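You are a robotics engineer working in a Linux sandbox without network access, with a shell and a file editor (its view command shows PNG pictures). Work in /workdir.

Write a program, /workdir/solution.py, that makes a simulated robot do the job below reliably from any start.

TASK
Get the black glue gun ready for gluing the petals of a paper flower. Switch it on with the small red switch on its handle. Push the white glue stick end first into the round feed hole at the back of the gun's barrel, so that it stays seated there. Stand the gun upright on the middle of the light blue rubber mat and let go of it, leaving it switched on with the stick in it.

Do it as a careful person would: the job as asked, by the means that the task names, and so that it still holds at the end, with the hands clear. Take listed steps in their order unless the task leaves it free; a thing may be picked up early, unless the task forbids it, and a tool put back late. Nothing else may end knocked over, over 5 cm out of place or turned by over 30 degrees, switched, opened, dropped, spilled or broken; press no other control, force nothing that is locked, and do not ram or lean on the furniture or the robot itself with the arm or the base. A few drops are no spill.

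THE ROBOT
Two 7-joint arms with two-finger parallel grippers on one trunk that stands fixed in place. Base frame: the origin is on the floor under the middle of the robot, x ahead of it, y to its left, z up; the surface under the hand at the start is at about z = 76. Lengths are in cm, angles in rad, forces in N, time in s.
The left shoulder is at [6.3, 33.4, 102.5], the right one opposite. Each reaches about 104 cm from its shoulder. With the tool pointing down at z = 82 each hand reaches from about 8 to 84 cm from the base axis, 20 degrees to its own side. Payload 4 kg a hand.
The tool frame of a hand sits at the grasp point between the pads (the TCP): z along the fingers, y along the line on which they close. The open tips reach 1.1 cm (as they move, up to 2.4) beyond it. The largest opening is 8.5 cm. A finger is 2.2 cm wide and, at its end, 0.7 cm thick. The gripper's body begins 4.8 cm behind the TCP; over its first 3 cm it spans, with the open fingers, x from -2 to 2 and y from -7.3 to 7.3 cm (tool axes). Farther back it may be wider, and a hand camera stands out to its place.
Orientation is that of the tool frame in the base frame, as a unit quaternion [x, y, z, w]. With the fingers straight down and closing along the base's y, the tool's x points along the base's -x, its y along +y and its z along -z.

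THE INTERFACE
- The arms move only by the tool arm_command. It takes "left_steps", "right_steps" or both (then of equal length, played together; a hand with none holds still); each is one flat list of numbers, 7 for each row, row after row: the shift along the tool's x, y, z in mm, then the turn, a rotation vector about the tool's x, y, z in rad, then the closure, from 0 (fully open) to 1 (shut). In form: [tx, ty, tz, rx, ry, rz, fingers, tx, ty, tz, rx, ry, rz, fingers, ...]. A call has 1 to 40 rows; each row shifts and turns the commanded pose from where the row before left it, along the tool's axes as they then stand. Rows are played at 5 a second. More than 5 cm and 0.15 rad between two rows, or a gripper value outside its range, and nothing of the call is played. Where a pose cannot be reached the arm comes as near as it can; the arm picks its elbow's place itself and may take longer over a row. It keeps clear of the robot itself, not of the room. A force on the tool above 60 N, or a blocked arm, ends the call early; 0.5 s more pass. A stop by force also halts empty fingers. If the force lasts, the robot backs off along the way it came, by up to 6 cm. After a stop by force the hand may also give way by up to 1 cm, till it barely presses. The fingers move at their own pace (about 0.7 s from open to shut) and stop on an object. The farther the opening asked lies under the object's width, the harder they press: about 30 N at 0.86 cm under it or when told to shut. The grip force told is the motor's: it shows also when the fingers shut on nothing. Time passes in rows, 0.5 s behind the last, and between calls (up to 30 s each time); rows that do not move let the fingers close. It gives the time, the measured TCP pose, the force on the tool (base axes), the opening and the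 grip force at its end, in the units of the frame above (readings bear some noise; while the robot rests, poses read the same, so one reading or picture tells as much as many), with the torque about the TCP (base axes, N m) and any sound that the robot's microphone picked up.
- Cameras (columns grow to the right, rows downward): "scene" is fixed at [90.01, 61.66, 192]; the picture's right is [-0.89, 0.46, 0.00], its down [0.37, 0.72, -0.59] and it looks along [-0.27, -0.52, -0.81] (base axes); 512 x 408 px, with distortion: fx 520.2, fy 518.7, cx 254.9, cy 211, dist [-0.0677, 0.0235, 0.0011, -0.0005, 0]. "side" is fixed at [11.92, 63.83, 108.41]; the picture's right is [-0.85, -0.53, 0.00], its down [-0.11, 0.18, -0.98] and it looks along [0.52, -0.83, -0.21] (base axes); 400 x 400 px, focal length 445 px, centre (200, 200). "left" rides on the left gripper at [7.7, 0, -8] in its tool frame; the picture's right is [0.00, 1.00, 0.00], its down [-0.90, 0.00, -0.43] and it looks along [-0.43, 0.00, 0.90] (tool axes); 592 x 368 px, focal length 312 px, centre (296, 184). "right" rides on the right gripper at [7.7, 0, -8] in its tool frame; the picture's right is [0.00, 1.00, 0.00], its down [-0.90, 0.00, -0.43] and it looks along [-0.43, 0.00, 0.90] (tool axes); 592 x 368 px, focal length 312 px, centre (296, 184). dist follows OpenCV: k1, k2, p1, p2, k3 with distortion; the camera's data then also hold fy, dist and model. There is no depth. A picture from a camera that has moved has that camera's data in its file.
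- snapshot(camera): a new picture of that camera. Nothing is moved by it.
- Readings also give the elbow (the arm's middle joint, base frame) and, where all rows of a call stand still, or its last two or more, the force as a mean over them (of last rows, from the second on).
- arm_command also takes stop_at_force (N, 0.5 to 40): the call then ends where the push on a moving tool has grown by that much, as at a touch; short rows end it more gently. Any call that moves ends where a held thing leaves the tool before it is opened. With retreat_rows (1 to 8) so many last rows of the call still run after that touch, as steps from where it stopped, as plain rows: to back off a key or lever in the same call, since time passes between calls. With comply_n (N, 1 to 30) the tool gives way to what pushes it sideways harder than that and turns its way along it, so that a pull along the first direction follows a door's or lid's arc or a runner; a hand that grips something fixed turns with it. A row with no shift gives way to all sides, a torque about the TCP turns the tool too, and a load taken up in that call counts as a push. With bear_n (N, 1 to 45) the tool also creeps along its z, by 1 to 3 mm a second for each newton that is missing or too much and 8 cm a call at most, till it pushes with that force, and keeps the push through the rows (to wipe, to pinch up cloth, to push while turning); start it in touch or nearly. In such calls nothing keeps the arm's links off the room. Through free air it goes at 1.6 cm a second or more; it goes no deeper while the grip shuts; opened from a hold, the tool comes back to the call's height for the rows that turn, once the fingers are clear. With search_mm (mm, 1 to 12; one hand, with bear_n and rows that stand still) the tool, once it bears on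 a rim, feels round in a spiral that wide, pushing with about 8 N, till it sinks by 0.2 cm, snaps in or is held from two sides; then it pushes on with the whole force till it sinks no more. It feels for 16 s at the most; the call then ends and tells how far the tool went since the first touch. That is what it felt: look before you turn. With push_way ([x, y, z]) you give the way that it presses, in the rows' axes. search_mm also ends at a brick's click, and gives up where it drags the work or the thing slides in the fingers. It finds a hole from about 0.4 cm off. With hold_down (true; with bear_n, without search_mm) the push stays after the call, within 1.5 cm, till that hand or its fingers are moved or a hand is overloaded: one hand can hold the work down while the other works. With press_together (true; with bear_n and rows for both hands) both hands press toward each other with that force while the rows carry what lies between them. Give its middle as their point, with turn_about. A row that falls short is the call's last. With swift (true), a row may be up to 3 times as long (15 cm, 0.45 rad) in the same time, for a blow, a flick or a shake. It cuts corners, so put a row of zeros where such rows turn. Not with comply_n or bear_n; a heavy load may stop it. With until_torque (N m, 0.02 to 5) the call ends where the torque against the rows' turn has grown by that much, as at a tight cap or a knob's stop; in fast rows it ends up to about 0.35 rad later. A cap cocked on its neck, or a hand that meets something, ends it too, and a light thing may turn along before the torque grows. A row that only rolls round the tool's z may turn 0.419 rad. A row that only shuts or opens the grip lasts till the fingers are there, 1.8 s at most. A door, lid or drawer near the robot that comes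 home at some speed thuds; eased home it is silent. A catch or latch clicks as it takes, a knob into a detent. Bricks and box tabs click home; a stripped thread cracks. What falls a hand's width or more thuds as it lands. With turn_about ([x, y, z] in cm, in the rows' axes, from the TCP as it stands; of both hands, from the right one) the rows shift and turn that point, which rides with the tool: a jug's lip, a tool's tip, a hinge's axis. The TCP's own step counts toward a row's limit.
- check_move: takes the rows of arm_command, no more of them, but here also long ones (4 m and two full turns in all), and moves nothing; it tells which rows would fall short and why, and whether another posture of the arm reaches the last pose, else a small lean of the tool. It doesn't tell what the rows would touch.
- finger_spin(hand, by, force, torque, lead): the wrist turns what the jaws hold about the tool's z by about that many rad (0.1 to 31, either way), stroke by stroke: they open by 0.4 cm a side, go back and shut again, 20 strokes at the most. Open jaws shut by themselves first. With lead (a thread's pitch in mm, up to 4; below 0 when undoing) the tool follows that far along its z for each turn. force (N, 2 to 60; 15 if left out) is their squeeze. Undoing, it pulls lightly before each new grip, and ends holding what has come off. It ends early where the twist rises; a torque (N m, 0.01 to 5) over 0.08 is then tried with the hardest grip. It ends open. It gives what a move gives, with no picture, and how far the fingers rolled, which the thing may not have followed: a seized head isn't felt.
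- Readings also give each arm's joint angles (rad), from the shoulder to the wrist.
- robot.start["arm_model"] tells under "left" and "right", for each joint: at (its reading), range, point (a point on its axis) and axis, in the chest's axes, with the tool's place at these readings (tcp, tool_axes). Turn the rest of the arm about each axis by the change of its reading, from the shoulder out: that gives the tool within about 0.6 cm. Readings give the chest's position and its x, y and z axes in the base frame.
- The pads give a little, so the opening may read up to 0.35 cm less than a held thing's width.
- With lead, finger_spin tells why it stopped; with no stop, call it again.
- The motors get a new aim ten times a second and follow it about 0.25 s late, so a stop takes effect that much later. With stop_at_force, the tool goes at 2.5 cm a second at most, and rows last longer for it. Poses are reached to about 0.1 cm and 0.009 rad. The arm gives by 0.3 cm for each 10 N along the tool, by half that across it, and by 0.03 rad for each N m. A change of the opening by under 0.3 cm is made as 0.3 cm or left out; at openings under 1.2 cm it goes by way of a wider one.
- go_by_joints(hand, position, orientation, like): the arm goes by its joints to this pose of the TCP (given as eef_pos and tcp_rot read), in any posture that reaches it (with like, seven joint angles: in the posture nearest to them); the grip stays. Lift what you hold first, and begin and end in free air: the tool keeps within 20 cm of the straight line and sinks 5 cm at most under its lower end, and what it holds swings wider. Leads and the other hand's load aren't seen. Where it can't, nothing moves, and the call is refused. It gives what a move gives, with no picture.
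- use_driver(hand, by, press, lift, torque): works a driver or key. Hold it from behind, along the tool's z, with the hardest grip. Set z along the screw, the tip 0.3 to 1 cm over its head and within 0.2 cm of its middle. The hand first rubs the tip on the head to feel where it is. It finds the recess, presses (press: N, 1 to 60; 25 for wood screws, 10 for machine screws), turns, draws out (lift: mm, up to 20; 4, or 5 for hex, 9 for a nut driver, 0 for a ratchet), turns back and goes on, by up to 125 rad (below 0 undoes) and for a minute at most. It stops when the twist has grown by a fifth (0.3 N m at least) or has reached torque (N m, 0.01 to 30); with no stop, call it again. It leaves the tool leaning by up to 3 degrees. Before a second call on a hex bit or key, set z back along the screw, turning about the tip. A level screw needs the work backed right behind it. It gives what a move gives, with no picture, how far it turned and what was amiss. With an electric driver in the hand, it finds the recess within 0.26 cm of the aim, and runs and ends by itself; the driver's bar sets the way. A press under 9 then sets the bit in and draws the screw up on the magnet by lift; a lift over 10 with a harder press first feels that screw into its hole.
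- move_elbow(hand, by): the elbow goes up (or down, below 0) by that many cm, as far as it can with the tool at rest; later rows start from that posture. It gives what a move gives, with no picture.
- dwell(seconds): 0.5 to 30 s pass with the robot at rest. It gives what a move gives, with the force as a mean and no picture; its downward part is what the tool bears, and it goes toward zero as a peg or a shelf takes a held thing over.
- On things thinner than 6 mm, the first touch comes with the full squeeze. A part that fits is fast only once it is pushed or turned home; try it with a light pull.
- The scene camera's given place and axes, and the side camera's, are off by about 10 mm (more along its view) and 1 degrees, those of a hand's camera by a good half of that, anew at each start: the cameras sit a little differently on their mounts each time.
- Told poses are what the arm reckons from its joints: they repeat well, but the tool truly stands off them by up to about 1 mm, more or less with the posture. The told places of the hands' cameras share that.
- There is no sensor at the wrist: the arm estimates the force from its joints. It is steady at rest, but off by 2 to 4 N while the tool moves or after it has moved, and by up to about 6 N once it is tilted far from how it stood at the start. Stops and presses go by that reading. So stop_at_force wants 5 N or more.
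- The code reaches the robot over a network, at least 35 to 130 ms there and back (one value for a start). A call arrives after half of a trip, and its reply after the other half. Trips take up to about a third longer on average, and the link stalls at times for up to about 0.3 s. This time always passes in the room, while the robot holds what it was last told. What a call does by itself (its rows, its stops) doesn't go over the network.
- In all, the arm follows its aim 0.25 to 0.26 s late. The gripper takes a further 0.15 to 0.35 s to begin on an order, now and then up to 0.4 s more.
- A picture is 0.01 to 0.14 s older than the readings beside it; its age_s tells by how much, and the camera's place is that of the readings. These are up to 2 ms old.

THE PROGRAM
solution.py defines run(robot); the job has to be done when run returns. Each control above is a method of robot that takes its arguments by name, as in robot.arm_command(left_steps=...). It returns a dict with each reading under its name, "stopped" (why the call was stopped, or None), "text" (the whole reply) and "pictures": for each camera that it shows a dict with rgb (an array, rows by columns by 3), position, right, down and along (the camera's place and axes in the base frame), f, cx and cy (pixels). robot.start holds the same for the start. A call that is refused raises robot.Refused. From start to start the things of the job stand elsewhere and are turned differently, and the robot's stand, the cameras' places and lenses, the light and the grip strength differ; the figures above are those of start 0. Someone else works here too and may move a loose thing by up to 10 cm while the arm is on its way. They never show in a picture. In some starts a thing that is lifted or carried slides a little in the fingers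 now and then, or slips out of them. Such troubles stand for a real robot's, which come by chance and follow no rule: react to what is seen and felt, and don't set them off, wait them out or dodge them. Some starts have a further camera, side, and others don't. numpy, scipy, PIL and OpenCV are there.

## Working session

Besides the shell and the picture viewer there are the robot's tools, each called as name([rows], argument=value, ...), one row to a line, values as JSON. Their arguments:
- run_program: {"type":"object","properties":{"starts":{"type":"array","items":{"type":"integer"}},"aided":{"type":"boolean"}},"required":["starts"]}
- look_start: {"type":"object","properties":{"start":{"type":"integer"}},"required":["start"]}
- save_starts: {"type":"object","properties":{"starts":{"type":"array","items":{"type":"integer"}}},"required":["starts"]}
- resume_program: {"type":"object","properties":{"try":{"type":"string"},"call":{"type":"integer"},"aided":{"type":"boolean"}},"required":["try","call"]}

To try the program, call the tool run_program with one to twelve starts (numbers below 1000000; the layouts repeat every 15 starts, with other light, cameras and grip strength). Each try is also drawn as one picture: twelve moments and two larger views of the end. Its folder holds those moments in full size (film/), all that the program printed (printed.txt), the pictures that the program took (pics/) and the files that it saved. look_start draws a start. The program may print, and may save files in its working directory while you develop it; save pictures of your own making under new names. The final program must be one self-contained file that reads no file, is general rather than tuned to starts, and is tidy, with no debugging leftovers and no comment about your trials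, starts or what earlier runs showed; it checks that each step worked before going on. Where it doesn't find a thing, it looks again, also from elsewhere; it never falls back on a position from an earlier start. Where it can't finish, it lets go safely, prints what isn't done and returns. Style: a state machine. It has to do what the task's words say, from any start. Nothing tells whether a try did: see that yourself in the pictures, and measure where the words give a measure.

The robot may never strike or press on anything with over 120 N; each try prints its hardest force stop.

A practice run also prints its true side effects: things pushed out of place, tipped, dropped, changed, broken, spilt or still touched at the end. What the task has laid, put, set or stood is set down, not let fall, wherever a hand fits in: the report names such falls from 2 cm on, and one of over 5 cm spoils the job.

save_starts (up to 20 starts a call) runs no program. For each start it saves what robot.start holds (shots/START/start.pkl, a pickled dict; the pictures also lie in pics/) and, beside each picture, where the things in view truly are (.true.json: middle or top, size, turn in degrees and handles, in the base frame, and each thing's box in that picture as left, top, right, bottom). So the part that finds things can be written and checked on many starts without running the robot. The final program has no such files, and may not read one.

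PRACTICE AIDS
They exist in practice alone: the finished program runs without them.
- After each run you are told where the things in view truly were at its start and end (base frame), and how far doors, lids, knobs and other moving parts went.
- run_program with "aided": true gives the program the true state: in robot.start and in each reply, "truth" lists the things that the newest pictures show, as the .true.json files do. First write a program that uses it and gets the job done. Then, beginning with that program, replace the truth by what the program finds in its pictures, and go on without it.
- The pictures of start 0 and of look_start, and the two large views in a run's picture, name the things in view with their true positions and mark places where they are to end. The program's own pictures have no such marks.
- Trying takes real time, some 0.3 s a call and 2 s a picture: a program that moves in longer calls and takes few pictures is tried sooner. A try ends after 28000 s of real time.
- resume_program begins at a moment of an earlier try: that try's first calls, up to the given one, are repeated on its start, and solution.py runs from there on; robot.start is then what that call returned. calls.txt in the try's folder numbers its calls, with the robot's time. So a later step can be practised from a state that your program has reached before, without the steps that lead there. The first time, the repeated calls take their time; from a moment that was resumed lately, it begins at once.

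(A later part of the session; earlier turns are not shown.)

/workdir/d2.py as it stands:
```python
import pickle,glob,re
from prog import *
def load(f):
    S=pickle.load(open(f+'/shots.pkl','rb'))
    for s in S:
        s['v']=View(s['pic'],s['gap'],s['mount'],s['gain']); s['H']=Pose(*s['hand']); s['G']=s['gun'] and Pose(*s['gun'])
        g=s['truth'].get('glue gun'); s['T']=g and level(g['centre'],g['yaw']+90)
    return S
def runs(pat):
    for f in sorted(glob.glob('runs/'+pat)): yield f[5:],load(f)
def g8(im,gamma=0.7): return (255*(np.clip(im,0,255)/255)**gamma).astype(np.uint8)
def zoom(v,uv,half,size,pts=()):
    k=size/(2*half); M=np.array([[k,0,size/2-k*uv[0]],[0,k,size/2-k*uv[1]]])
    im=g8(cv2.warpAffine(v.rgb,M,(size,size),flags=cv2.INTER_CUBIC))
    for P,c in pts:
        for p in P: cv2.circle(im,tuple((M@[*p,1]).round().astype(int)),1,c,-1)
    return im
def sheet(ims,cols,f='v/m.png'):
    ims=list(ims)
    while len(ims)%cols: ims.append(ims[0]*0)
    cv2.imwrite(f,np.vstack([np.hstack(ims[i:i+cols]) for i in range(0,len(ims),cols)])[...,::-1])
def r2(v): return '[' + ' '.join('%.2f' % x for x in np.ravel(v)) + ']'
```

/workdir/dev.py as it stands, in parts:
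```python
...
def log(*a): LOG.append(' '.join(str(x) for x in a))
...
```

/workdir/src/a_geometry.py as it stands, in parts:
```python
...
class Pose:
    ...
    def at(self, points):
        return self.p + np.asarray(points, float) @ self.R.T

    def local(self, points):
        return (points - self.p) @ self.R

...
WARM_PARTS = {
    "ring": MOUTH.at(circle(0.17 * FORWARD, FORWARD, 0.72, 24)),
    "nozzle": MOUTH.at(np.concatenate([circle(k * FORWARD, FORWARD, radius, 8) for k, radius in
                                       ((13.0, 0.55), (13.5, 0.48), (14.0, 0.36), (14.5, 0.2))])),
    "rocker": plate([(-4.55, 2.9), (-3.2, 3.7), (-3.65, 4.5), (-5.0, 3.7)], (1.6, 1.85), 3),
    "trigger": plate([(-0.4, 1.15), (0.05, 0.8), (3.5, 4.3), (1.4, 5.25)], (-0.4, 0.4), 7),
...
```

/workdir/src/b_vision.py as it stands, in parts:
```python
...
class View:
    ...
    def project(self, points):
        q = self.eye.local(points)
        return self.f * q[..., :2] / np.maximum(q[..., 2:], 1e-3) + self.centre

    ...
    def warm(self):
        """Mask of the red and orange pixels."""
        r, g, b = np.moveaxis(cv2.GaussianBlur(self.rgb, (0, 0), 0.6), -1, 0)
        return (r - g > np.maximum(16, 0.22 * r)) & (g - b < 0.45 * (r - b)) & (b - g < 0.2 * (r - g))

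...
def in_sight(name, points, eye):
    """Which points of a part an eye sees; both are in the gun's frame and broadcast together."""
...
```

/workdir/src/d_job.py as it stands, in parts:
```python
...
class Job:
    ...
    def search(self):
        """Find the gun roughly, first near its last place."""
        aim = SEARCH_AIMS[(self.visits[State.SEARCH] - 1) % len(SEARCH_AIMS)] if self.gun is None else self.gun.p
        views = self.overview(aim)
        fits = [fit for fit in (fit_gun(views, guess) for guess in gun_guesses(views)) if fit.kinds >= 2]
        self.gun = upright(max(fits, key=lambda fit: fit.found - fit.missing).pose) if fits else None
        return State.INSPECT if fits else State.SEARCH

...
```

run_program(starts=[1,3,4,5,6,7,8,9,10,11,13,14], aided=true)

```text
start 1: the program ran to its end; ended at 344 s after 157 calls; force stops 0; side effects: none; picture: runs/015_start1/film.png
truly, at the start (base frame, cm): hot glue stick middle [75.0, -3.0, 76.5], turned 0.0 degrees; glue gun's feed hole top [92.1, -16.6, 84.8], turned -103.0 degrees; glue gun middle [89.6, -16.0, 82.1], turned -103.0 degrees; silicone drip mat middle [66.7, 18.9, 76.1], turned 154.0 degrees
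truly, at the end (base frame, cm): glue gun switch middle [66.3, 14.5, 79.8], turned to 12.0 degrees (shut -12.0, open 12.0); hot glue stick middle [67.0, 17.5, 88.2], turned 0.0 degrees; glue gun's feed hole top [66.3, 21.3, 85.0], turned 13.0 degrees; glue gun middle [66.9, 18.8, 82.2], turned 13.0 degrees; silicone drip mat middle [66.7, 18.9, 76.1], turned 154.0 degrees; bamboo skewer middle [55.0, 45.0, 76.1], turned -90.0 degrees; wire stand middle [65.4, 25.2, 76.7], turned to 15.0 degrees (shut 0.0, open 95.0); glue gun trigger middle [66.5, 20.5, 79.6], turned to -0.0 degrees (shut 0.0, open 18.0)
truly, parts that move: glue gun switch turns from -12 (shut) to 12 (open) degrees: -12 at the start, -12 to 12 on the way, 12 at the end; glue gun trigger turns from 0 (shut) to 18 (open) degrees: -0 at the start, -0 to -0 on the way, -0 at the end; pliers handle turns from 0 (shut) to 24 (open) degrees: 12 at the start, 12 to 12 on the way, 12 at the end; wire stand turns from 0 (shut) to 95 (open) degrees: 0.8 at the start, 0.8 to 15 on the way, 15 at the end
The glue gun is on, loaded and standing on its mat.

start 3: the program ran to its end; ended at 352 s after 156 calls; force stops 0; side effects: none; picture: runs/015_start3/film.png
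truly, at the start (base frame, cm): glue gun switch middle [82.7, -5.3, 79.7], turned to -12.0 degrees (shut -12.0, open 12.0); hot glue stick middle [70.0, 2.0, 76.5], turned 0.0 degrees; glue gun's feed hole top [89.0, -7.9, 84.8], turned -98.0 degrees; glue gun middle [86.4, -7.5, 82.1], turned -98.0 degrees; silicone drip mat middle [71.7, 17.6, 76.1], turned 107.0 degrees
truly, at the end (base frame, cm): glue gun switch middle [74.9, 14.6, 79.8], turned to 12.0 degrees (shut -12.0, open 12.0); hot glue stick middle [73.5, 17.9, 88.1], turned 66.0 degrees; glue gun's feed hole top [69.9, 19.3, 84.9], turned 63.0 degrees; glue gun middle [72.1, 18.0, 82.2], turned 63.0 degrees; silicone drip mat middle [71.7, 17.6, 76.1], turned 107.0 degrees; bamboo skewer middle [50.0, 50.0, 76.1], turned -90.0 degrees; crepe petal middle [66.7, 48.2, 76.1], its own corners [[64.1, 47.0, 76.2], [68.1, 46.1, 76.2], [68.7, 49.7, 76.2], [64.6, 50.2, 76.1]], 100% lying open
truly, parts that move: glue gun switch turns from -12 (shut) to 12 (open) degrees: -12 at the start, -12 to 12 on the way, 12 at the end; glue gun trigger turns from 0 (shut) to 18 (open) degrees: -0 at the start, -0 to -0 on the way, -0 at the end; pliers handle turns from 0 (shut) to 24 (open) degrees: 12 at the start, 3.9 to 12 on the way, 3.9 at the end; wire stand turns from 0 (shut) to 95 (open) degrees: 0.8 at the start, 0.7 to 21.3 on the way, 21.3 at the end
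The glue gun is on, loaded and standing on its mat.

start 4: the program ran to its end; ended at 318 s after 154 calls; force stops 0; side effects: none; picture: runs/015_start4/film.png
truly, at the start (base frame, cm): glue gun switch middle [60.0, -11.9, 79.7], turned to -12.0 degrees (shut -12.0, open 12.0); hot glue stick middle [60.0, 2.0, 76.5], turned 0.0 degrees; glue gun's feed hole top [66.8, -12.5, 84.8], turned -82.0 degrees; glue gun middle [64.2, -12.9, 82.1], turned -82.0 degrees; silicone drip mat middle [61.2, 17.2, 76.1], turned -30.0 degrees; glue gun trigger middle [66.0, -12.7, 79.5], turned to -0.0 degrees (shut 0.0, open 18.0); glue gun cord middle [60.1, -36.0, 76.8]
truly, at the end (base frame, cm): glue gun switch middle [60.1, 12.9, 79.8], turned to 12.0 degrees (shut -12.0, open 12.0); hot glue stick middle [61.0, 15.9, 88.1], turned -1.0 degrees; glue gun's feed hole top [60.8, 19.8, 84.8], turned 8.0 degrees; glue gun middle [61.2, 17.2, 82.1], turned 8.0 degrees; silicone drip mat middle [61.2, 17.2, 76.1], turned -30.0 degrees; bamboo skewer middle [40.0, 50.0, 76.1], turned -90.0 degrees; crepe petal middle [56.7, 48.2, 76.1], its own corners [[54.1, 47.0, 76.2], [58.1, 46.1, 76.2], [58.7, 49.7, 76.2], [54.6, 50.2, 76.1]], 100% lying open; crepe petal middle [57.8, 54.2, 76.2], its own corners [[55.8, 52.2, 76.2], [59.8, 52.8, 76.1], [59.1, 56.2, 76.1], [55.2, 55.3, 76.2]], 100% lying open; wire stand middle [60.2, 24.1, 76.6], turned to 1.4 degrees (shut 0.0, open 95.0); crepe petal middle [55.4, 61.2, 76.1], its own corners [[54.1, 58.7, 76.2], [57.7, 60.4, 76.2], [56.1, 63.6, 76.2], [52.6, 61.5, 76.2]], 100% lying open; glue gun trigger middle [60.9, 18.9, 79.5], turned to -0.0 degrees (shut 0.0, open 18.0); glue gun cord middle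 [67.5, -30.7, 76.8]; crepe petal middle [67.9, 47.8, 76.2], its own corners [[66.0, 45.7, 76.2], [70.0, 46.5, 76.1], [69.1, 49.9, 76.1], [65.3, 48.7, 76.2]], 100% lying open
truly, parts that move: glue gun switch turns from -12 (shut) to 12 (open) degrees: -12 at the start, -12 to 12 on the way, 12 at the end; glue gun trigger turns from 0 (shut) to 18 (open) degrees: -0 at the start, -0 to -0 on the way, -0 at the end; wire stand turns from 0 (shut) to 95 (open) degrees: 0.8 at the start, 0.6 to 2 on the way, 1.4 at the end; pliers handle turns from 0 (shut) to 24 (open) degrees: 12 at the start, 9.3 to 12 on the way, 9.3 at the end
The glue gun is on, loaded and standing on its mat.

start 5: the program ran to its end; ended at 331 s after 152 calls; force stops 0; side effects: none; picture: runs/015_start5/film.png
truly, at the start (base frame, cm): hot glue stick middle [55.0, -13.0, 76.5], turned 0.0 degrees; glue gun's feed hole top [77.3, -24.4, 84.8], turned -131.0 degrees; glue gun middle [75.4, -22.7, 82.1], turned -131.0 degrees; silicone drip mat middle [49.6, 14.9, 76.1], turned 35.0 degrees; glue gun cord middle [59.7, -44.9, 76.8]; long-nose pliers middle [76.8, -36.0, 76.7], turned -4.0 degrees; pliers handle middle [74.5, -32.6, 76.7], turned to 12.0 degrees (shut 0.0, open 24.0); glue gun trigger middle [76.7, -23.8, 79.5], turned to -0.0 degrees (shut 0.0, open 18.0); crepe petal middle [68.7, 8.6, 76.1], its own corners [[67.4, 11.1, 76.2], [66.8, 7.1, 76.2], [70.3, 6.7, 76.2], [70.5, 10.8, 76.2]], 100% lying open
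truly, at the end (base frame, cm): glue gun switch middle [47.4, 11.0, 79.8], turned to 12.0 degrees (shut -12.0, open 12.0); hot glue stick middle [49.0, 13.7, 88.1], turned -9.0 degrees; glue gun's feed hole top [49.7, 17.4, 84.8], turned -6.0 degrees; glue gun middle [49.4, 14.9, 82.1], turned -6.0 degrees; silicone drip mat middle [49.6, 14.9, 76.1], turned 35.0 degrees; bamboo skewer middle [35.0, 35.0, 76.1], turned -90.0 degrees; crepe petal middle [50.4, 46.2, 76.1], its own corners [[49.1, 43.7, 76.2], [52.7, 45.4, 76.2], [51.0, 48.6, 76.2], [47.6, 46.5, 76.2]], 100% lying open; crepe petal middle [52.8, 39.2, 76.2], its own corners [[50.8, 37.2, 76.2], [54.8, 37.8, 76.1], [54.1, 41.2, 76.1], [50.2, 40.3, 76.2]], 100% lying open; crepe petal middle [51.7, 33.2, 76.1], its own corners [[49.1, 32.0, 76.2], [53.1, 31.1, 76.2], [53.7, 34.7, 76.2], [49.6, 35.2, 76.1]], 100% lying open; glue gun cord middle [56.7, -38.1, 76.8]; crepe petal middle [54.2, 52.7, 76.1], its own corners [[51.7, 51.4, 76.2], [55.7, 50.8, 76.2], [56.1, 54.2, 76.2], [52.0, 54.5, 76.1]], 100% lying open; wire stand middle [50.2, 21.8, 76.6], turned to 0.1 degrees (shut 0.0, open 95.0); glue gun trigger middle [49.6, 16.6, 79.5], turned to -0.0 degrees (shut 0.0, open 18.0); crepe petal middle [61.3, 45.6, 76.1], its own corners [[59.1, 43.8, 76.2], [63.2, 43.9, 76.2], [62.8, 47.5, 76.2], [58.8, 47.0, 76.1]], 100% lying open; crepe petal middle [62.9, 32.8, 76.2], its own corners [[61.0, 30.7, 76.2], [65.0, 31.5, 76.1], [64.1, 34.9, 76.1], [60.2, 33.7, 76.2]], 100% lying open; crepe petal middle [64.2, 39.4, 76.1], its own corners [[61.5, 38.6, 76.2], [65.3, 37.2, 76.2], [66.4, 40.6, 76.2], [62.4, 41.6, 76.2]], 100% lying open
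truly, parts that move: pliers handle turns from 0 (shut) to 24 (open) degrees: 12 at the start, 12 to 12 on the way, 12 at the end; glue gun trigger turns from 0 (shut) to 18 (open) degrees: -0 at the start, -0 to -0 on the way, -0 at the end; wire stand turns from 0 (shut) to 95 (open) degrees: 0.8 at the start, 0.1 to 1.6 on the way, 0.1 at the end; glue gun switch turns from -12 (shut) to 12 (open) degrees: -12 at the start, -12 to 12 on the way, 12 at the end
The glue gun is on, loaded and standing on its mat.

start 6: the program ran to its end; ended at 344 s after 158 calls; force stops 0; side effects: none; picture: runs/015_start6/film.png
truly, at the start (base frame, cm): glue gun switch middle [96.0, -16.4, 79.7], turned to -12.0 degrees (shut -12.0, open 12.0); hot glue stick middle [75.0, -8.0, 76.5], turned 0.0 degrees; glue gun's feed hole top [90.0, -13.2, 84.8], turned 76.0 degrees; glue gun middle [92.5, -13.9, 82.1], turned 76.0 degrees; silicone drip mat middle [70.7, 8.8, 76.1], turned -91.0 degrees
truly, at the end (base frame, cm): glue gun switch middle [73.2, 5.0, 79.8], turned to 12.0 degrees (shut -12.0, open 12.0); hot glue stick middle [72.3, 8.1, 88.1], turned 48.0 degrees; glue gun's feed hole top [69.3, 10.6, 84.9], turned 50.0 degrees; glue gun middle [71.2, 8.9, 82.2], turned 50.0 degrees; silicone drip mat middle [70.7, 8.8, 76.1], turned -91.0 degrees; bamboo skewer middle [55.0, 40.0, 76.1], turned -90.0 degrees
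truly, parts that move: glue gun switch turns from -12 (shut) to 12 (open) degrees: -12 at the start, -12 to 12 on the way, 12 at the end; wire stand turns from 0 (shut) to 95 (open) degrees: 0.3 at the start, 0.2 to 4.3 on the way, 3.4 at the end; glue gun trigger turns from 0 (shut) to 18 (open) degrees: -0 at the start, -0 to -0 on the way, -0 at the end; pliers handle turns from 0 (shut) to 24 (open) degrees: 12 at the start, 12 to 12 on the way, 12 at the end
The glue gun is on, loaded and standing on its mat.

start 7: the program ran to its end; ended at 391 s after 184 calls; force stops 0; side effects: none; picture: runs/015_start7/film.png
truly, at the start (base frame, cm): glue gun switch middle [80.8, -10.1, 79.7], turned to -12.0 degrees (shut -12.0, open 12.0); hot glue stick middle [75.0, -3.0, 76.5], turned 0.0 degrees; glue gun's feed hole top [84.2, -4.3, 84.8], turned -17.0 degrees; glue gun middle [83.5, -6.8, 82.1], turned -17.0 degrees; silicone drip mat middle [71.0, 21.2, 76.1], turned -111.0 degrees; bamboo skewer middle [55.0, 45.0, 76.1], turned -90.0 degrees
truly, at the end (base frame, cm): glue gun switch middle [70.4, 16.2, 79.8], turned to 12.0 degrees (shut -12.0, open 12.0); hot glue stick middle [70.4, 19.3, 88.1], turned 21.0 degrees; glue gun's feed hole top [69.1, 23.0, 84.8], turned 24.0 degrees; glue gun middle [70.2, 20.6, 82.1], turned 24.0 degrees; silicone drip mat middle [70.9, 21.1, 76.1], turned -110.0 degrees; bamboo skewer middle [55.0, 45.0, 76.1], turned -90.0 degrees
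truly, parts that move: glue gun switch turns from -12 (shut) to 12 (open) degrees: -12 at the start, -12 to 12 on the way, 12 at the end; wire stand turns from 0 (shut) to 95 (open) degrees: 0.7 at the start, 0.7 to 4.5 on the way, 2.1 at the end; glue gun trigger turns from 0 (shut) to 18 (open) degrees: -0 at the start, -0 to -0 on the way, -0 at the end; pliers handle turns from 0 (shut) to 24 (open) degrees: 12 at the start, 12 to 12 on the way, 12 at the end
The glue gun is on, loaded and standing on its mat.

start 8: the program ran to its end; ended at 337 s after 167 calls; force stops 0; side effects: none; picture: runs/015_start8/film.png
truly, at the start (base frame, cm): hot glue stick middle [55.0, -3.0, 76.5], turned 0.0 degrees; glue gun's feed hole top [71.0, -12.3, 84.8], turned 91.0 degrees; glue gun middle [73.6, -12.2, 82.1], turned 91.0 degrees; silicone drip mat middle [55.8, 18.4, 76.1], turned -57.0 degrees; glue gun cord middle [65.7, -35.5, 76.8]; wire stand middle [66.6, -12.4, 76.6], turned to 0.9 degrees (shut 0.0, open 95.0); crepe petal middle [68.7, 18.6, 76.1], its own corners [[67.4, 21.1, 76.2], [66.8, 17.1, 76.2], [70.3, 16.7, 76.2], [70.5, 20.8, 76.2]], 100% lying open; glue gun trigger middle [71.8, -12.3, 79.5], turned to -0.0 degrees (shut 0.0, open 18.0); long-nose pliers middle [76.8, -26.0, 76.7], turned -4.0 degrees; pliers handle middle [74.5, -22.6, 76.7], turned to 12.0 degrees (shut 0.0, open 24.0); crepe petal middle [51.7, 43.2, 76.1], its own corners [[49.1, 42.0, 76.2], [53.1, 41.1, 76.2], [53.7, 44.7, 76.2], [49.6, 45.2, 76.1]], 100% lying open
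truly, at the end (base frame, cm): glue gun switch middle [52.8, 14.8, 79.8], turned to 12.0 degrees (shut -12.0, open 12.0); hot glue stick middle [54.7, 17.2, 88.2], turned -41.0 degrees; glue gun's feed hole top [56.0, 20.8, 85.0], turned -17.0 degrees; glue gun middle [55.4, 18.3, 82.3], turned -17.0 degrees; silicone drip mat middle [55.8, 18.4, 76.1], turned -57.0 degrees; bamboo skewer middle [35.0, 45.0, 76.1], turned -90.0 degrees; crepe petal middle [51.7, 43.2, 76.1], its own corners [[49.1, 42.0, 76.2], [53.1, 41.1, 76.2], [53.7, 44.7, 76.2], [49.6, 45.2, 76.1]], 100% lying open; crepe petal middle [52.8, 49.2, 76.2], its own corners [[50.8, 47.2, 76.2], [54.8, 47.8, 76.1], [54.1, 51.2, 76.1], [50.2, 50.3, 76.2]], 100% lying open; glue gun cord middle [50.2, -25.9, 76.8]; crepe petal middle [50.4, 56.2, 76.1], its own corners [[49.1, 53.7, 76.2], [52.7, 55.4, 76.2], [51.0, 58.6, 76.2], [47.6, 56.5, 76.2]], 100% lying open; glue gun trigger middle [56.1, 19.9, 79.7], turned to -0.0 degrees (shut 0.0, open 18.0); wire stand middle [57.8, 24.8, 76.7], turned to 0.6 degrees (shut 0.0, open 95.0); crepe petal middle [62.9, 42.8, 76.2], its own corners [[61.0, 40.7, 76.2], [65.0, 41.5, 76.1], [64.1, 44.9, 76.1], [60.3, 43.7, 76.2]], 100% lying open; crepe petal middle [64.2, 49.4, 76.1], its own corners [[61.5, 48.6, 76.2], [65.3, 47.2, 76.2], [66.4, 50.6, 76.2], [62.4, 51.6, 76.2]], 100% lying open; crepe petal middle [54.2, 62.7, 76.1], its own corners [[51.7, 61.4, 76.2], [55.7, 60.8, 76.2], [56.1, 64.2, 76.2], [52.0, 64.5, 76.1]], 100% lying open; crepe petal middle [61.3, 55.6, 76.1], its own corners [[59.1, 53.8, 76.2], [63.2, 53.9, 76.2], [62.8, 57.5, 76.2], [58.8, 57.0, 76.1]], 100% lying open
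truly, parts that move: wire stand turns from 0 (shut) to 95 (open) degrees: 0.9 at the start, 0 to 0.9 on the way, 0.6 at the end; glue gun trigger turns from 0 (shut) to 18 (open) degrees: -0 at the start, -0 to -0 on the way, -0 at the end; pliers handle turns from 0 (shut) to 24 (open) degrees: 12 at the start, 12 to 12 on the way, 12 at the end; glue gun switch turns from -12 (shut) to 12 (open) degrees: -12 at the start, -12 to 12 on the way, 12 at the end
The glue gun is on, loaded and standing on its mat.

start 9: the program ran to its end; ended at 294 s after 149 calls; force stops 0; side effects: none; picture: runs/015_start9/film.png
truly, at the start (base frame, cm): hot glue stick middle [70.0, 2.0, 76.5], turned 0.0 degrees; glue gun's feed hole top [76.7, -2.9, 84.8], turned -170.0 degrees; glue gun middle [76.2, -0.4, 82.1], turned -170.0 degrees; silicone drip mat middle [73.3, 18.3, 76.1], turned 156.0 degrees; glue gun cord middle [70.4, -22.0, 76.8]; glue gun trigger middle [76.5, -2.1, 79.5], turned to -0.0 degrees (shut 0.0, open 18.0)
truly, at the end (base frame, cm): glue gun switch middle [72.6, 14.1, 79.8], turned to 12.0 degrees (shut -12.0, open 12.0); hot glue stick middle [73.8, 17.2, 88.1], turned 15.0 degrees; glue gun's feed hole top [72.7, 20.9, 84.8], turned 13.0 degrees; glue gun middle [73.3, 18.4, 82.1], turned 13.0 degrees; silicone drip mat middle [73.3, 18.3, 76.1], turned 156.0 degrees; bamboo skewer middle [50.0, 50.0, 76.1], turned -90.0 degrees; crepe petal middle [66.7, 48.2, 76.1], its own corners [[64.1, 47.1, 76.2], [68.1, 46.1, 76.2], [68.7, 49.7, 76.2], [64.6, 50.2, 76.1]], 100% lying open
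truly, parts that move: glue gun trigger turns from 0 (shut) to 18 (open) degrees: -0 at the start, -0 to -0 on the way, -0 at the end; wire stand turns from 0 (shut) to 95 (open) degrees: 0.6 at the start, 0.6 to 2.2 on the way, 2 at the end; pliers handle turns from 0 (shut) to 24 (open) degrees: 12 at the start, 6.9 to 12 on the way, 6.9 at the end; glue gun switch turns from -12 (shut) to 12 (open) degrees: -12 at the start, -12 to 12 on the way, 12 at the end
The glue gun is on, loaded and standing on its mat.

start 10: the program ran to its end; ended at 337 s after 154 calls; force stops 0; side effects: none; picture: runs/015_start10/film.png
truly, at the start (base frame, cm): glue gun switch middle [78.0, -22.6, 79.7], turned to -12.0 degrees (shut -12.0, open 12.0); hot glue stick middle [70.0, -8.0, 76.5], turned 0.0 degrees; glue gun's feed hole top [84.7, -22.6, 84.8], turned -77.0 degrees; glue gun middle [82.2, -23.2, 82.1], turned -77.0 degrees; silicone drip mat middle [71.9, 12.0, 76.1], turned -146.0 degrees
truly, at the end (base frame, cm): glue gun switch middle [69.9, 8.1, 79.8], turned to 12.0 degrees (shut -12.0, open 12.0); hot glue stick middle [72.0, 10.7, 88.1], turned -5.0 degrees; glue gun's feed hole top [72.2, 14.6, 84.8], turned -6.0 degrees; glue gun middle [72.0, 12.0, 82.1], turned -6.0 degrees; silicone drip mat middle [71.9, 12.0, 76.1], turned -146.0 degrees; bamboo skewer middle [50.0, 40.0, 76.1], turned -90.0 degrees; crepe petal middle [66.7, 38.2, 76.1], its own corners [[64.1, 37.0, 76.2], [68.1, 36.1, 76.2], [68.7, 39.7, 76.2], [64.6, 40.2, 76.1]], 100% lying open; crepe petal middle [65.4, 51.2, 76.1], its own corners [[64.1, 48.7, 76.2], [67.7, 50.4, 76.2], [66.0, 53.6, 76.2], [62.6, 51.5, 76.2]], 100% lying open; crepe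 petal middle [67.8, 44.2, 76.2], its own corners [[65.8, 42.2, 76.2], [69.8, 42.8, 76.1], [69.1, 46.2, 76.1], [65.2, 45.3, 76.2]], 100% lying open
truly, parts that move: glue gun switch turns from -12 (shut) to 12 (open) degrees: -12 at the start, -12 to 12 on the way, 12 at the end; glue gun trigger turns from 0 (shut) to 18 (open) degrees: -0 at the start, -0 to -0 on the way, -0 at the end; wire stand turns from 0 (shut) to 95 (open) degrees: 0.8 at the start, 0 to 1.3 on the way, -0 at the end; pliers handle turns from 0 (shut) to 24 (open) degrees: 12 at the start, 12 to 12 on the way, 12 at the end
The glue gun is on, loaded and standing on its mat.

start 11: the program ran to its end; ended at 482 s after 238 calls; force stops 0; side effects: none; picture: runs/015_start11/film.png
truly, at the start (base frame, cm): hot glue stick middle [70.0, 2.0, 76.5], turned 0.0 degrees; glue gun's feed hole top [93.1, -1.9, 84.8], turned -88.0 degrees; glue gun middle [90.5, -2.0, 82.1], turned -88.0 degrees; silicone drip mat middle [73.0, 23.1, 76.1], turned -114.0 degrees
truly, at the end (base frame, cm): glue gun switch middle [73.0, 18.5, 79.8], turned to 12.0 degrees (shut -12.0, open 12.0); hot glue stick middle [73.6, 21.8, 88.1], turned 25.0 degrees; glue gun's feed hole top [71.8, 25.3, 84.9], turned 24.0 degrees; glue gun middle [72.9, 22.9, 82.1], turned 24.0 degrees; silicone drip mat middle [73.0, 23.1, 76.1], turned -114.0 degrees; bamboo skewer middle [50.0, 50.0, 76.1], turned -90.0 degrees; crepe petal middle [66.7, 48.2, 76.1], its own corners [[64.1, 47.0, 76.2], [68.1, 46.1, 76.2], [68.7, 49.7, 76.2], [64.6, 50.2, 76.1]], 100% lying open
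truly, parts that move: glue gun trigger turns from 0 (shut) to 18 (open) degrees: -0 at the start, -0 to -0 on the way, -0 at the end; pliers handle turns from 0 (shut) to 24 (open) degrees: 12 at the start, 12 to 12 on the way, 12 at the end; wire stand turns from 0 (shut) to 95 (open) degrees: 0.8 at the start, 0.7 to 2.6 on the way, 2.6 at the end; glue gun switch turns from -12 (shut) to 12 (open) degrees: -12 at the start, -12 to 12 on the way, 12 at the end
place: the gun is no longer where it was
place: the gun is no longer where it was
The glue gun is on, loaded and standing on its mat.

start 13: the program ran to its end; ended at 303 s after 152 calls; force stops 0; side effects: none; picture: runs/015_start13/film.png
truly, at the start (base frame, cm): glue gun switch middle [79.2, -10.8, 79.7], turned to -12.0 degrees (shut -12.0, open 12.0); hot glue stick middle [70.0, 2.0, 76.5], turned 0.0 degrees; glue gun's feed hole top [72.5, -11.6, 84.8], turned 111.0 degrees; glue gun middle [74.8, -10.7, 82.1], turned 111.0 degrees; silicone drip mat middle [72.3, 23.3, 76.1], turned 112.0 degrees; wire stand middle [68.3, -13.2, 76.6], turned to 0.7 degrees (shut 0.0, open 95.0); glue gun trigger middle [73.2, -11.3, 79.5], turned to -0.0 degrees (shut 0.0, open 18.0); glue gun cord middle [76.8, -28.2, 76.8]
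truly, at the end (base frame, cm): glue gun switch middle [75.9, 20.6, 79.8], turned to 12.0 degrees (shut -12.0, open 12.0); hot glue stick middle [74.0, 23.7, 88.1], turned 75.0 degrees; glue gun's feed hole top [70.2, 24.5, 84.9], turned 71.0 degrees; glue gun middle [72.6, 23.6, 82.2], turned 71.0 degrees; silicone drip mat middle [72.3, 23.3, 76.1], turned 112.0 degrees; bamboo skewer middle [50.0, 50.0, 76.1], turned -90.0 degrees; crepe petal middle [66.7, 48.2, 76.1], its own corners [[64.1, 47.0, 76.2], [68.1, 46.1, 76.2], [68.7, 49.7, 76.2], [64.6, 50.2, 76.1]], 100% lying open; wire stand middle [65.8, 25.5, 76.7], turned to -0.0 degrees (shut 0.0, open 95.0)
truly, parts that move: glue gun switch turns from -12 (shut) to 12 (open) degrees: -12 at the start, -12 to 12 on the way, 12 at the end; wire stand turns from 0 (shut) to 95 (open) degrees: 0.7 at the start, -0 to 0.7 on the way, -0 at the end; glue gun trigger turns from 0 (shut) to 18 (open) degrees: -0 at the start, -0 to -0 on the way, -0 at the end; pliers handle turns from 0 (shut) to 24 (open) degrees: 12 at the start, 12 to 12 on the way, 12 at the end
The glue gun is on, loaded and standing on its mat.

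start 14: the program ran to its end; ended at 337 s after 154 calls; force stops 0; side effects: none; picture: runs/015_start14/film.png
truly, at the start (base frame, cm): glue gun switch middle [83.5, -19.8, 79.7], turned to -12.0 degrees (shut -12.0, open 12.0); hot glue stick middle [75.0, -3.0, 76.5], turned 0.0 degrees; glue gun's feed hole top [76.8, -18.7, 84.8], turned 95.0 degrees; glue gun middle [79.3, -18.5, 82.1], turned 95.0 degrees; silicone drip mat middle [68.2, 23.3, 76.1], turned -1.0 degrees
truly, at the end (base frame, cm): glue gun switch middle [69.2, 18.8, 79.8], turned to 12.0 degrees (shut -12.0, open 12.0); hot glue stick middle [68.1, 21.6, 88.2], turned 36.0 degrees; glue gun's feed hole top [66.0, 24.8, 85.0], turned 40.0 degrees; glue gun middle [67.8, 22.9, 82.2], turned 40.0 degrees; silicone drip mat middle [68.2, 23.3, 76.1], turned -1.0 degrees; bamboo skewer middle [55.0, 45.0, 76.1], turned -90.0 degrees; wire stand middle [63.6, 28.5, 76.7], turned to 0.9 degrees (shut 0.0, open 95.0); glue gun trigger middle [66.8, 24.3, 79.7], turned to -0.0 degrees (shut 0.0, open 18.0)
truly, parts that move: glue gun switch turns from -12 (shut) to 12 (open) degrees: -12 at the start, -12 to 12 on the way, 12 at the end; wire stand turns from 0 (shut) to 95 (open) degrees: 0.7 at the start, 0.2 to 1.5 on the way, 0.9 at the end; glue gun trigger turns from 0 (shut) to 18 (open) degrees: -0 at the start, -0 to -0 on the way, -0 at the end; pliers handle turns from 0 (shut) to 24 (open) degrees: 12 at the start, 12 to 12 on the way, 12 at the end
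The glue gun is on, loaded and standing on its mat.
```

```bash
cd /workdir; cat > sm.py <<'E'
import sys,glob,re
for f in sorted(glob.glob('runs/'+sys.argv[1]+'/log.txt'),key=lambda f:int(re.search(r'start(\d+)',f).group(1))):
    L=open(f).read().split('\n'); out=[]; st=''
    for l in L:
        if l.startswith('=='): st=l.split()[1]
        if l.startswith(' = '):
            m=re.search(r'tilt (\S+) stand (\S+)',l); out.append(st[:2]+(':%s/%s'%m.groups() if st in('stage','feed','place') else ''))
        if l.startswith('!!'): out.append('!!'+l[3:70])
    print(f.split('/')[1],' '.join(out))
    if len(sys.argv)>2:
        print('    ',' '.join(re.search(r'TIP (.*)',l).group(1)+('S' if 'STOP' in l else '') for l in L if 'TIP' in l and float(re.search(r'TIP \[(\S+)',l).group(1))>-1.35))
E
python3 sm.py '015*' 1; grep -h "gun_is_at\|!!" runs/015_start11/log.txt; for s in 1 3 8; do awk '/== place/{p=1} p' runs/015_start$s/log.txt | grep -A9 gun_is_at | cut -c1-120; done
```

```text
015_start1 su se in st:1/0.8 in sw in pi ho fe:1/14.3 in pl:1/15.0 in re
     [-1.16 -0.01 -0.03] [-0.57 0.04 0.06] [1.35 0.04 0.02] [2.82 0.00 0.12]S
015_start3 su se in st:1/11.7 in sw in pi ho fe:1/18.9 in pl:3/21.3 in re
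     [-1.19 0.07 0.08] [-0.52 -0.07 -0.01] [1.42 0.03 0.03] [2.80 -0.04 0.05]S
015_start4 su se in st:1/1.1 in sw in pi ho fe:1/1.4 in pl:0/1.4 in re
     [-1.15 0.04 0.04] [-0.55 0.04 -0.09] [1.20 -0.04 0.11] [2.79 -0.02 0.14]S
015_start5 su se in st:1/0.8 in sw in pi ho fe:1/1.0 in pl:0/0.1 in re
     [-1.26 -0.06 0.02] [-0.48 -0.02 0.03] [1.31 0.03 -0.00] [2.62 -0.05 -0.01]S
015_start6 su se in st:1/2.0 in sw in pi ho fe:1/3.3 in pl:3/3.4 in re
     [-1.22 -0.02 0.06] [-0.54 0.01 -0.02] [1.40 0.04 -0.01] [3.08 -0.02 0.01]
015_start7 su se in st:1/2.1 in sw in pi ho fe:1/3.0 in pl:3/2.1 in pl:0/2.1 in re
     [-1.20 -0.07 -0.03] [-0.53 -0.04 -0.01] [1.40 0.09 0.01] [2.93 0.07 0.09]S
015_start8 su se in st:1/0.4 in sw in sw in pi ho fe:1/0.0 in pl:3/0.6 in re
     [-1.18 0.01 0.02] [-0.48 -0.00 -0.01] [1.26 -0.00 0.03] [2.55 -0.05 0.02]S
015_start9 su se in st:1/1.4 in sw in pi ho fe:1/1.7 in pl:0/2.0 in re
     [-1.25 0.03 -0.10] [-0.53 -0.02 0.04] [1.35 0.03 0.07] [2.78 0.06 0.10]S
015_start10 su se in st:1/1.3 in sw in pi ho fe:1/-0.0 in pl:0/-0.0 in re
     [-1.14 0.04 0.02] [-0.52 0.03 0.07] [1.40 -0.15 -0.04] [2.86 -0.13 -0.05]S
015_start11 su se in st:1/0.8 in sw in pi ho fe:1/0.7 in !! place Setback('the gun is no longer where it was') pl:1/0.7 re in !! place Setback('the gun is no longer where it was') pl:1/0.7 re in pl:1/2.3 in pl:1/2.6 in re
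     [-1.26 -0.05 0.04] [-0.47 0.05 -0.04] [1.29 0.07 -0.01] [3.02 0.09 -0.03]
015_start13 su se in st:1/0.6 in sw in pi ho fe:1/0.0 in pl:3/-0.0 in re
     [-1.14 0.05 0.00] [-0.58 0.04 -0.00] [1.36 0.02 -0.04] [2.96 -0.02 -0.07]
015_start14 su se in st:1/0.5 in sw in pi ho fe:1/0.8 in pl:3/0.9 in re
     [-1.25 -0.09 -0.04] [-0.50 0.02 -0.01] [1.33 0.04 0.03] [2.90 -0.02 0.11]S
  . gun_is_at (np.True_, [('ring', 0.3), ('rocker', 0.08)])
  . gun_is_at (np.True_, [('rocker', 0.29)])
  . gun_is_at (np.True_, [('nozzle', 0.47)])
  . gun_is_at (np.False_, [('nozzle', 0.72)])
!!  place Setback('the gun is no longer where it was')
  . gun_is_at (np.False_, [('nozzle', 0.69)])
!!  place Setback('the gun is no longer where it was')
  . gun_is_at (np.True_, [('nozzle', 0.29), ('rocker', False)])
  . gun_is_at (np.True_, [('nozzle', 0.44)])
  . gun_is_at (np.True_, [('nozzle', 0.51)])
   #142 300.5 l n20 10 [54.46 6.75 81.98] F [-0.5, 0.0, -0.3] gap 6.38 
   #143 302.4 l n1  [54.56 6.81 81.99] F [-0.8, 0.3, -0.8] gap 3.08 
   #144 307.4 l n22  [65.12 25.02 86.21] F [0.8, -0.6, -3.2] gap 3.08 
   #145 309.7 l n8 5 [65.33 25.11 82.37] F [0.4, -0.2, 0.0] gap 3.08 
   #146 310.9 l n1  [65.33 25.11 82.38] F [0.4, 0.1, -0.2] gap 3.91 
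   #147 312.0 l n1  [65.33 25.11 82.38] F [0.4, 0.1, -0.1] gap 6.42 
   #148 313.2 l n3  [63.72 31.28 89.97] F [0.6, -1.2, -0.8] gap 6.42 
 = cpu 0.9 gun ('[66.75 19.00]', 104) err [0.23 0.10 0.00] [0.00 0.00 0.81] tilt 1 stand 15.0 on True loaded True stick 
== inspect call 148 t 313
  . gun_is_at (np.True_, [('nozzle', 0.54)])
   #141 309.6 l n20 10 [54.39 6.59 82.07] F [1.3, 0.4, -0.7] gap 6.4 
   #142 311.5 l n1  [54.38 6.61 82.09] F [0.7, 1.1, -0.8] gap 3.08 
   #143 316.5 l n22  [66.16 20.50 86.20] F [-1.1, 0.6, -3.7] gap 3.08 
   #144 319.3 l n8 5 [66.08 20.53 82.50] F [0.6, -0.6, -1.1] gap 3.08 STOP stopped in row 8 (left hand): the force on th
   #145 320.5 l n1  [66.12 20.50 82.56] F [1.1, 0.0, -1.0] gap 3.92 
   #146 322.0 l n1  [66.11 20.51 82.54] F [1.2, -0.1, -1.1] gap 6.4 
   #147 323.4 l n3  [61.53 22.45 91.17] F [0.4, -1.5, -0.8] gap 6.4 
 = cpu 2.0 gun ('[71.75 18.00]', 156) err [0.31 0.16 0.00] [0.00 0.00 3.19] tilt 3 stand 21.3 on True loaded True stick 
== inspect call 147 t 323
  . gun_is_at (np.True_, [('nozzle', 0.55)])
   #152 294.4 l n21 10 [48.04 2.55 82.01] F [1.0, -0.9, -0.9] gap 6.38 
   #153 296.3 l n1  [48.04 2.54 82.01] F [0.9, -0.8, -0.9] gap 3.08 
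   #154 302.6 l n25  [57.70 24.10 86.31] F [0.3, -2.0, -3.5] gap 3.08 
   #155 304.7 l n8 5 [57.71 24.11 82.41] F [1.1, 0.4, -1.9] gap 3.08 
   #156 305.9 l n1  [57.71 24.10 82.42] F [0.5, 0.5, -0.6] gap 3.88 
   #157 307.0 l n1  [57.70 24.10 82.41] F [0.9, 0.6, -0.9] gap 6.38 
   #158 308.4 l n3  [59.69 30.33 90.07] F [1.7, -1.3, -1.0] gap 6.38 
 = cpu 1.0 gun ('[55.75 18.25]', 72) err [0.05 -0.35 -0.00] [0.00 0.00 -1.19] tilt 3 stand 0.6 on True loaded True stick
== inspect call 158 t 308
```

```bash
cd /workdir; python3 - <<'E'
from d2 import *
for n in ('015_start1','015_start3'):
    S=load('runs/'+n); print(n,[(s['state'][:2],s['call'],s['truth'].get('wire stand',{}).get('now')) for s in S[14:]])
ims=[]
for n,S in runs('015_start1*'):
    s=[s for s in S if s['state']=='place' and s['H'].p[2]<92][0]; v=s['v']; P=WARM_PARTS['nozzle']; P=s['T'].at(P[in_sight('nozzle',P,s['T'].local(v.eye.p))])
    ims.append(zoom(v,v.project(P.mean(0)),40,280,[(np.argwhere(v.warm())[:,::-1],(255,255,0)),(v.project(P),(0,255,255))]))
sheet(ims,5)
E
awk '/== hold/{p=1} /== inspect/{p=0} p' runs/015_start1/log.txt | grep "#\|fit" | grep -v snap| cut -c1-110; awk '/== stage/{p=1} /== inspect/{p=0} p' runs/015_start3/log.txt | cut -c1-110 | tail -9;  grep -A8 "== switch" runs/015_start8/log.txt | cut -c1-100; grep lamp runs/015*/log.txt | awk '{printf "%s ",$NF}'; for s in 7 11; do awk '/== place/{p=1} p' runs/015_start$s/log.txt | grep "find_mat\|= cpu\|STOP" | cut -c1-110; done
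```

```text
015_start1 [('se', 44, 0.8), ('in', 46, 0.8), ('in', 48, 0.8), ('in', 50, 0.8), ('st', 55, 0.8), ('in', 65, 10.9), ('in', 67, 10.9), ('in', 69, 10.9), ('sw', 72, 10.9), ('in', 78, 11.1), ('in', 80, 11.1), ('in', 82, 11.1), ('pi', 85, 11.1), ('pi', 90, 11.1), ('pi', 95, 11.1), ('ho', 100, 11.1), ('fe', 104, 11.0), ('fe', 106, 10.9), ('fe', 108, 10.9), ('in', 122, 14.3), ('in', 126, 14.3), ('in', 128, 14.3), ('pl', 132, 14.3), ('pl', 134, 14.3), ('pl', 136, 14.3), ('pl', 141, 14.3), ('in', 150, 15.0), ('in', 154, 15.0), ('in', 156, 15.0)]
015_start3 [('se', 44, 0.8), ('in', 46, 0.8), ('in', 48, 0.8), ('in', 50, 0.8), ('st', 55, 0.8), ('in', 64, 11.7), ('in', 66, 11.7), ('in', 68, 11.7), ('sw', 71, 11.7), ('in', 77, 12.1), ('in', 79, 12.1), ('in', 81, 12.1), ('pi', 84, 12.1), ('pi', 89, 12.1), ('pi', 94, 12.1), ('ho', 99, 12.1), ('fe', 103, 12.0), ('fe', 105, 12.0), ('fe', 107, 12.0), ('in', 121, 18.9), ('in', 125, 18.9), ('in', 127, 18.9), ('pl', 131, 18.9), ('pl', 133, 18.9), ('pl', 135, 18.9), ('pl', 140, 18.9), ('in', 149, 21.3), ('in', 153, 21.3), ('in', 155, 21.3)]
   #96 194.2 l n1  [38.01 40.01 108.05] F [0.2, -1.8, 0.4] gap 6.54 
   #97 195.0 l n1  [38.01 40.00 108.05] F [0.0, -1.8, 0.4] gap 6.54 
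   #98 206.4 l JOINTS  [54.35 12.74 106.99] F [-0.3, 0.4, -0.3] gap 6.54 
   #99 208.2 l n6  [54.40 12.76 89.77] F [0.0, -0.2, 0.9] gap 6.54 
   #101 213.1 l n21 10 [54.37 6.32 82.06] F [-0.1, 0.3, 0.6] gap 6.54 
   #102 214.5 l n1  [54.38 6.34 82.08] F [-0.2, 0.4, 0.7] gap 3.08 
   #103 216.8 r n5  [58.71 -1.26 97.97] F [2.4, -1.3, 0.7] gap 1.06  TIP [-1.49 -4.54 4.85]
   #105 219.2 r n5  [49.69 -1.27 97.82] F [1.2, 0.4, 1.9] gap 1.06  TIP [-1.47 4.49 4.66]
   #107 220.9 r n5  [54.08 -6.32 96.10] F [0.3, 1.3, -0.2] gap 1.06  TIP [-3.90 0.02 0.02]
  . fit_outline redness share 1.00 shift [0.02 -0.07 0.11] turn [-0.00 0.01 -0.01] at [54.33 0.68 86.77]
  . fit_outline whiteness share 0.95 shift [-0.14 -0.03 0.08] turn [0.00 1.29 0.14] at [54.18 -5.91 92.97]
   #109 223.2 r n7  [54.15 -5.00 94.89] F [0.9, -0.5, 1.1] gap 1.06  TIP [-2.23 0.01 0.03]
   #110 224.5 r n4  [54.19 -4.25 94.12] F [2.0, -0.3, 0.1] gap 1.06  TIP [-1.16 -0.01 -0.03]
   #111 225.7 r n3  [54.13 -3.77 93.77] F [1.3, 0.8, 0.1] gap 1.06  TIP [-0.57 0.04 0.06]
   #112 230.1 r n19 5 [54.15 -2.41 92.42] F [1.1, -0.5, 0.2] gap 1.06  TIP [1.35 0.04 0.02]
   #113 234.3 r n20 6 [54.21 -1.26 91.49] F [1.8, -1.1, 3.2] gap 1.03 STOP stopped in row 18 (right hand): the
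   #114 235.5 r n1  [54.19 -1.29 91.47] F [0.6, -1.1, 1.4] gap 1.82 
   #115 236.9 r n1  [54.19 -1.29 91.47] F [0.6, -1.1, 1.4] gap 4.37 
   #116 238.1 r n3  [54.12 -0.29 101.39] F [1.8, -0.3, -0.8] gap 4.37 
   #117 241.2 r n12  [38.03 -40.02 108.12] F [1.1, 0.0, -1.0] gap 4.37 
   #118 242.4 l n1  [54.37 6.47 82.10] F [0.2, -0.7, 0.0] gap 3.91 
   #119 243.8 l n1  [54.37 6.47 82.10] F [0.2, -0.7, -0.1] gap 6.42 
   #120 245.1 l n3  [54.42 12.90 89.71] F [0.3, 0.3, 0.2] gap 6.38 
  . gun_is_at (np.True_, [('ring', 0.3), ('rocker', 0.12)])
   #56 114.2 r n20 10 [84.37 -7.06 81.49] F [-3.2, -0.4, 0.5] gap 6.52 
   #57 115.7 r n1  [84.37 -7.11 81.55] F [-3.5, -1.1, 1.1] gap 2.93 
   #58 122.7 r n32  [53.95 -1.98 85.40] F [0.9, -2.1, -1.6] gap 2.93 
   #59 125.1 r n8 5 [53.98 -2.00 82.37] F [-0.3, -1.5, -1.6] gap 2.93 STOP stopped in row 8 (right hand): the 
   #60 126.7 r n1  [53.99 -2.00 82.41] F [0.7, -1.3, 0.1] gap 3.72 
   #61 128.2 r n1  [53.99 -2.00 82.41] F [0.4, -1.4, 0.0] gap 6.24 
   #62 129.7 r n3  [53.99 -7.02 91.15] F [1.0, -1.2, 0.0] gap 6.24 
 = cpu 0.9 gun ('[54.00 0.00]', 90) err [0.30 0.02 0.00] [0.00 0.00 3.00] tilt 1 stand 11.7 on False loaded Fa
== switch call 64 t 120
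   #65 122.1 r n1  [43.68 -12.48 97.11] F [-1.7, 1.4, 0.3] gap 5.02 
   #66 126.2 r n18  [47.90 -14.76 88.66] F [1.8, 0.6, -0.5] gap 5.05 
   #67 snap 22 right
  . gun_is_at (np.True_, [('rocker', 0.22)])
   #68 130.9 r n20 10 [47.93 -10.02 79.85] F [-1.7, 1.7, -1.4] gap 5.05 
   #69 132.2 r n1  [47.92 -10.00 79.84] F [-1.0, 0.3, -1.1] gap 3.04 
   #70 133.4 r n1  [47.91 -10.00 79.84] F [-1.5, 0.6, -1.0] gap 5.51 
   #71 134.5 r n3  [47.85 -14.99 88.58] F [-0.1, 1.4, -2.6] gap 5.51 
--
== switch call 77 t 142
   #78 144.2 r n1  [43.56 -12.37 97.05] F [-0.5, -0.2, 0.6] gap 5.05 
   #79 148.4 r n18  [48.08 -14.61 88.76] F [0.2, 0.6, -0.6] gap 5.05 
   #80 snap 26 right
  . gun_is_at (np.True_, [('rocker', 0.15)])
   #81 153.1 r n20 10 [48.03 -9.61 80.12] F [-2.6, -0.3, 0.1] gap 5.05 
   #82 154.6 r n1  [48.03 -9.64 80.12] F [-2.5, 0.8, -1.4] gap 3.15  heard: click
   #83 155.8 r n1  [48.03 -9.64 80.13] F [-0.4, 2.3, -1.7] gap 5.74 
   #84 157.1 r n3  [48.00 -14.64 88.85] F [0.1, 1.4, -2.6] gap 5.74 
255.0 243.0 255.0 255.0 247.0 255.0 212.0 242.0 246.0 255.0 161.0 246.0 250.5   . find_mat [71.00 21.25 160.00]
   #142 297.6 l n8 5 [67.87 26.55 84.40] F [-1.9, 0.9, 1.2] gap 3.04 STOP stopped in row 5 (left hand): the fo
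   #143 298.7 l n5 6 [67.79 26.61 84.37] F [-2.6, 0.5, 0.9] gap 3.04 STOP stopped in row 3 (left hand): the fo
 = cpu 1.2 gun ('[71.00 21.25]', 120) err [0.21 0.45 0.00] [0.00 0.00 -0.81] tilt 3 stand 2.1 on True loaded T
  . find_mat [69.20 21.64 82.00]
 = cpu 2.0 gun ('[71.45 21.39]', 122) err [0.10 -0.01 0.00] [0.00 0.00 0.53] tilt 3 stand 2.1 on True loaded T
  . find_mat [70.70 21.14 160.00]
   #171 362.1 l n8 5 [67.59 26.50 86.13] F [-1.6, 0.9, 2.1] gap 2.68 STOP stopped in row 3 (left hand): the fo
   #172 363.2 l n8 6 [67.59 26.50 86.13] F [-1.8, 0.8, 2.0] gap 2.68 STOP stopped in row 2 (left hand): the fo
 = cpu 1.3 gun ('[70.70 21.14]', 120) err [0.29 -0.68 -0.00] [0.00 0.00 6.19] tilt 0 stand 2.1 on True loaded 
  . find_mat [70.71 21.07 162.00]
 = cpu 2.6 gun ('[70.21 20.82]', 113) err [0.20 -0.10 -0.00] [0.00 0.00 -0.58] tilt 0 stand 2.1 on True loaded
 = cpu 0.0 gun ('[70.21 20.82]', 113) err [0.20 -0.10 -0.00] [0.00 0.00 -0.58] tilt 0 stand 2.1 on True loaded
  . find_mat [72.75 23.25 156.00]
 = cpu 0.8 gun ('[54.05 0.65]', 89) err [0.25 0.05 -0.00] [0.00 0.00 -0.28] tilt 1 stand 0.7 on True loaded Tr
 = cpu 0.0 gun ('[54.05 0.65]', 89) err [0.25 0.05 -0.00] [0.00 0.00 -0.28] tilt 1 stand 0.7 on True loaded Tr
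  . find_mat None
 = cpu 1.9 gun ('[54.02 0.69]', 89) err [0.29 0.08 -0.00] [0.00 0.00 -0.32] tilt 1 stand 0.7 on True loaded Tr
  . find_mat None
  . find_mat [41.00 29.75 50.00]
 = cpu 2.4 gun ('[54.02 0.69]', 89) err [0.29 0.08 -0.00] [0.00 0.00 -0.32] tilt 1 stand 0.7 on True loaded Tr
 = cpu 0.0 gun ('[54.02 0.69]', 89) err [0.29 0.08 -0.00] [0.00 0.00 -0.32] tilt 1 stand 0.7 on True loaded Tr
  . find_mat None
 = cpu 2.1 gun ('[54.09 0.67]', 89) err [0.27 0.02 -0.00] [0.00 0.00 -0.31] tilt 1 stand 0.7 on True loaded Tr
  . find_mat [60.75 18.00 90.00]
 = cpu 1.9 gun ('[60.75 18.00]', 130) err [0.56 0.39 -0.00] [0.00 0.00 1.81] tilt 1 stand 2.3 on True loaded T
  . find_mat [72.87 23.22 156.00]
 = cpu 1.9 gun ('[61.37 17.97]', 128) err [0.15 -0.08 -0.00] [0.00 0.00 0.03] tilt 1 stand 2.3 on True loaded 
  . find_mat [72.87 22.97 156.00]
 = cpu 1.6 gun ('[72.87 22.97]', 116) err [0.07 -0.00 -0.00] [0.00 0.00 2.19] tilt 1 stand 2.6 on True loaded 
  . find_mat [72.75 23.01 156.00]
 = cpu 2.1 gun ('[72.75 23.01]', 115) err [0.16 0.09 -0.00] [0.00 0.00 0.56] tilt 1 stand 2.6 on True loaded T
 = cpu 0.0 gun ('[72.75 23.01]', 115) err [0.16 0.09 -0.00] [0.00 0.00 0.56] tilt 1 stand 2.6 on True loaded T
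```

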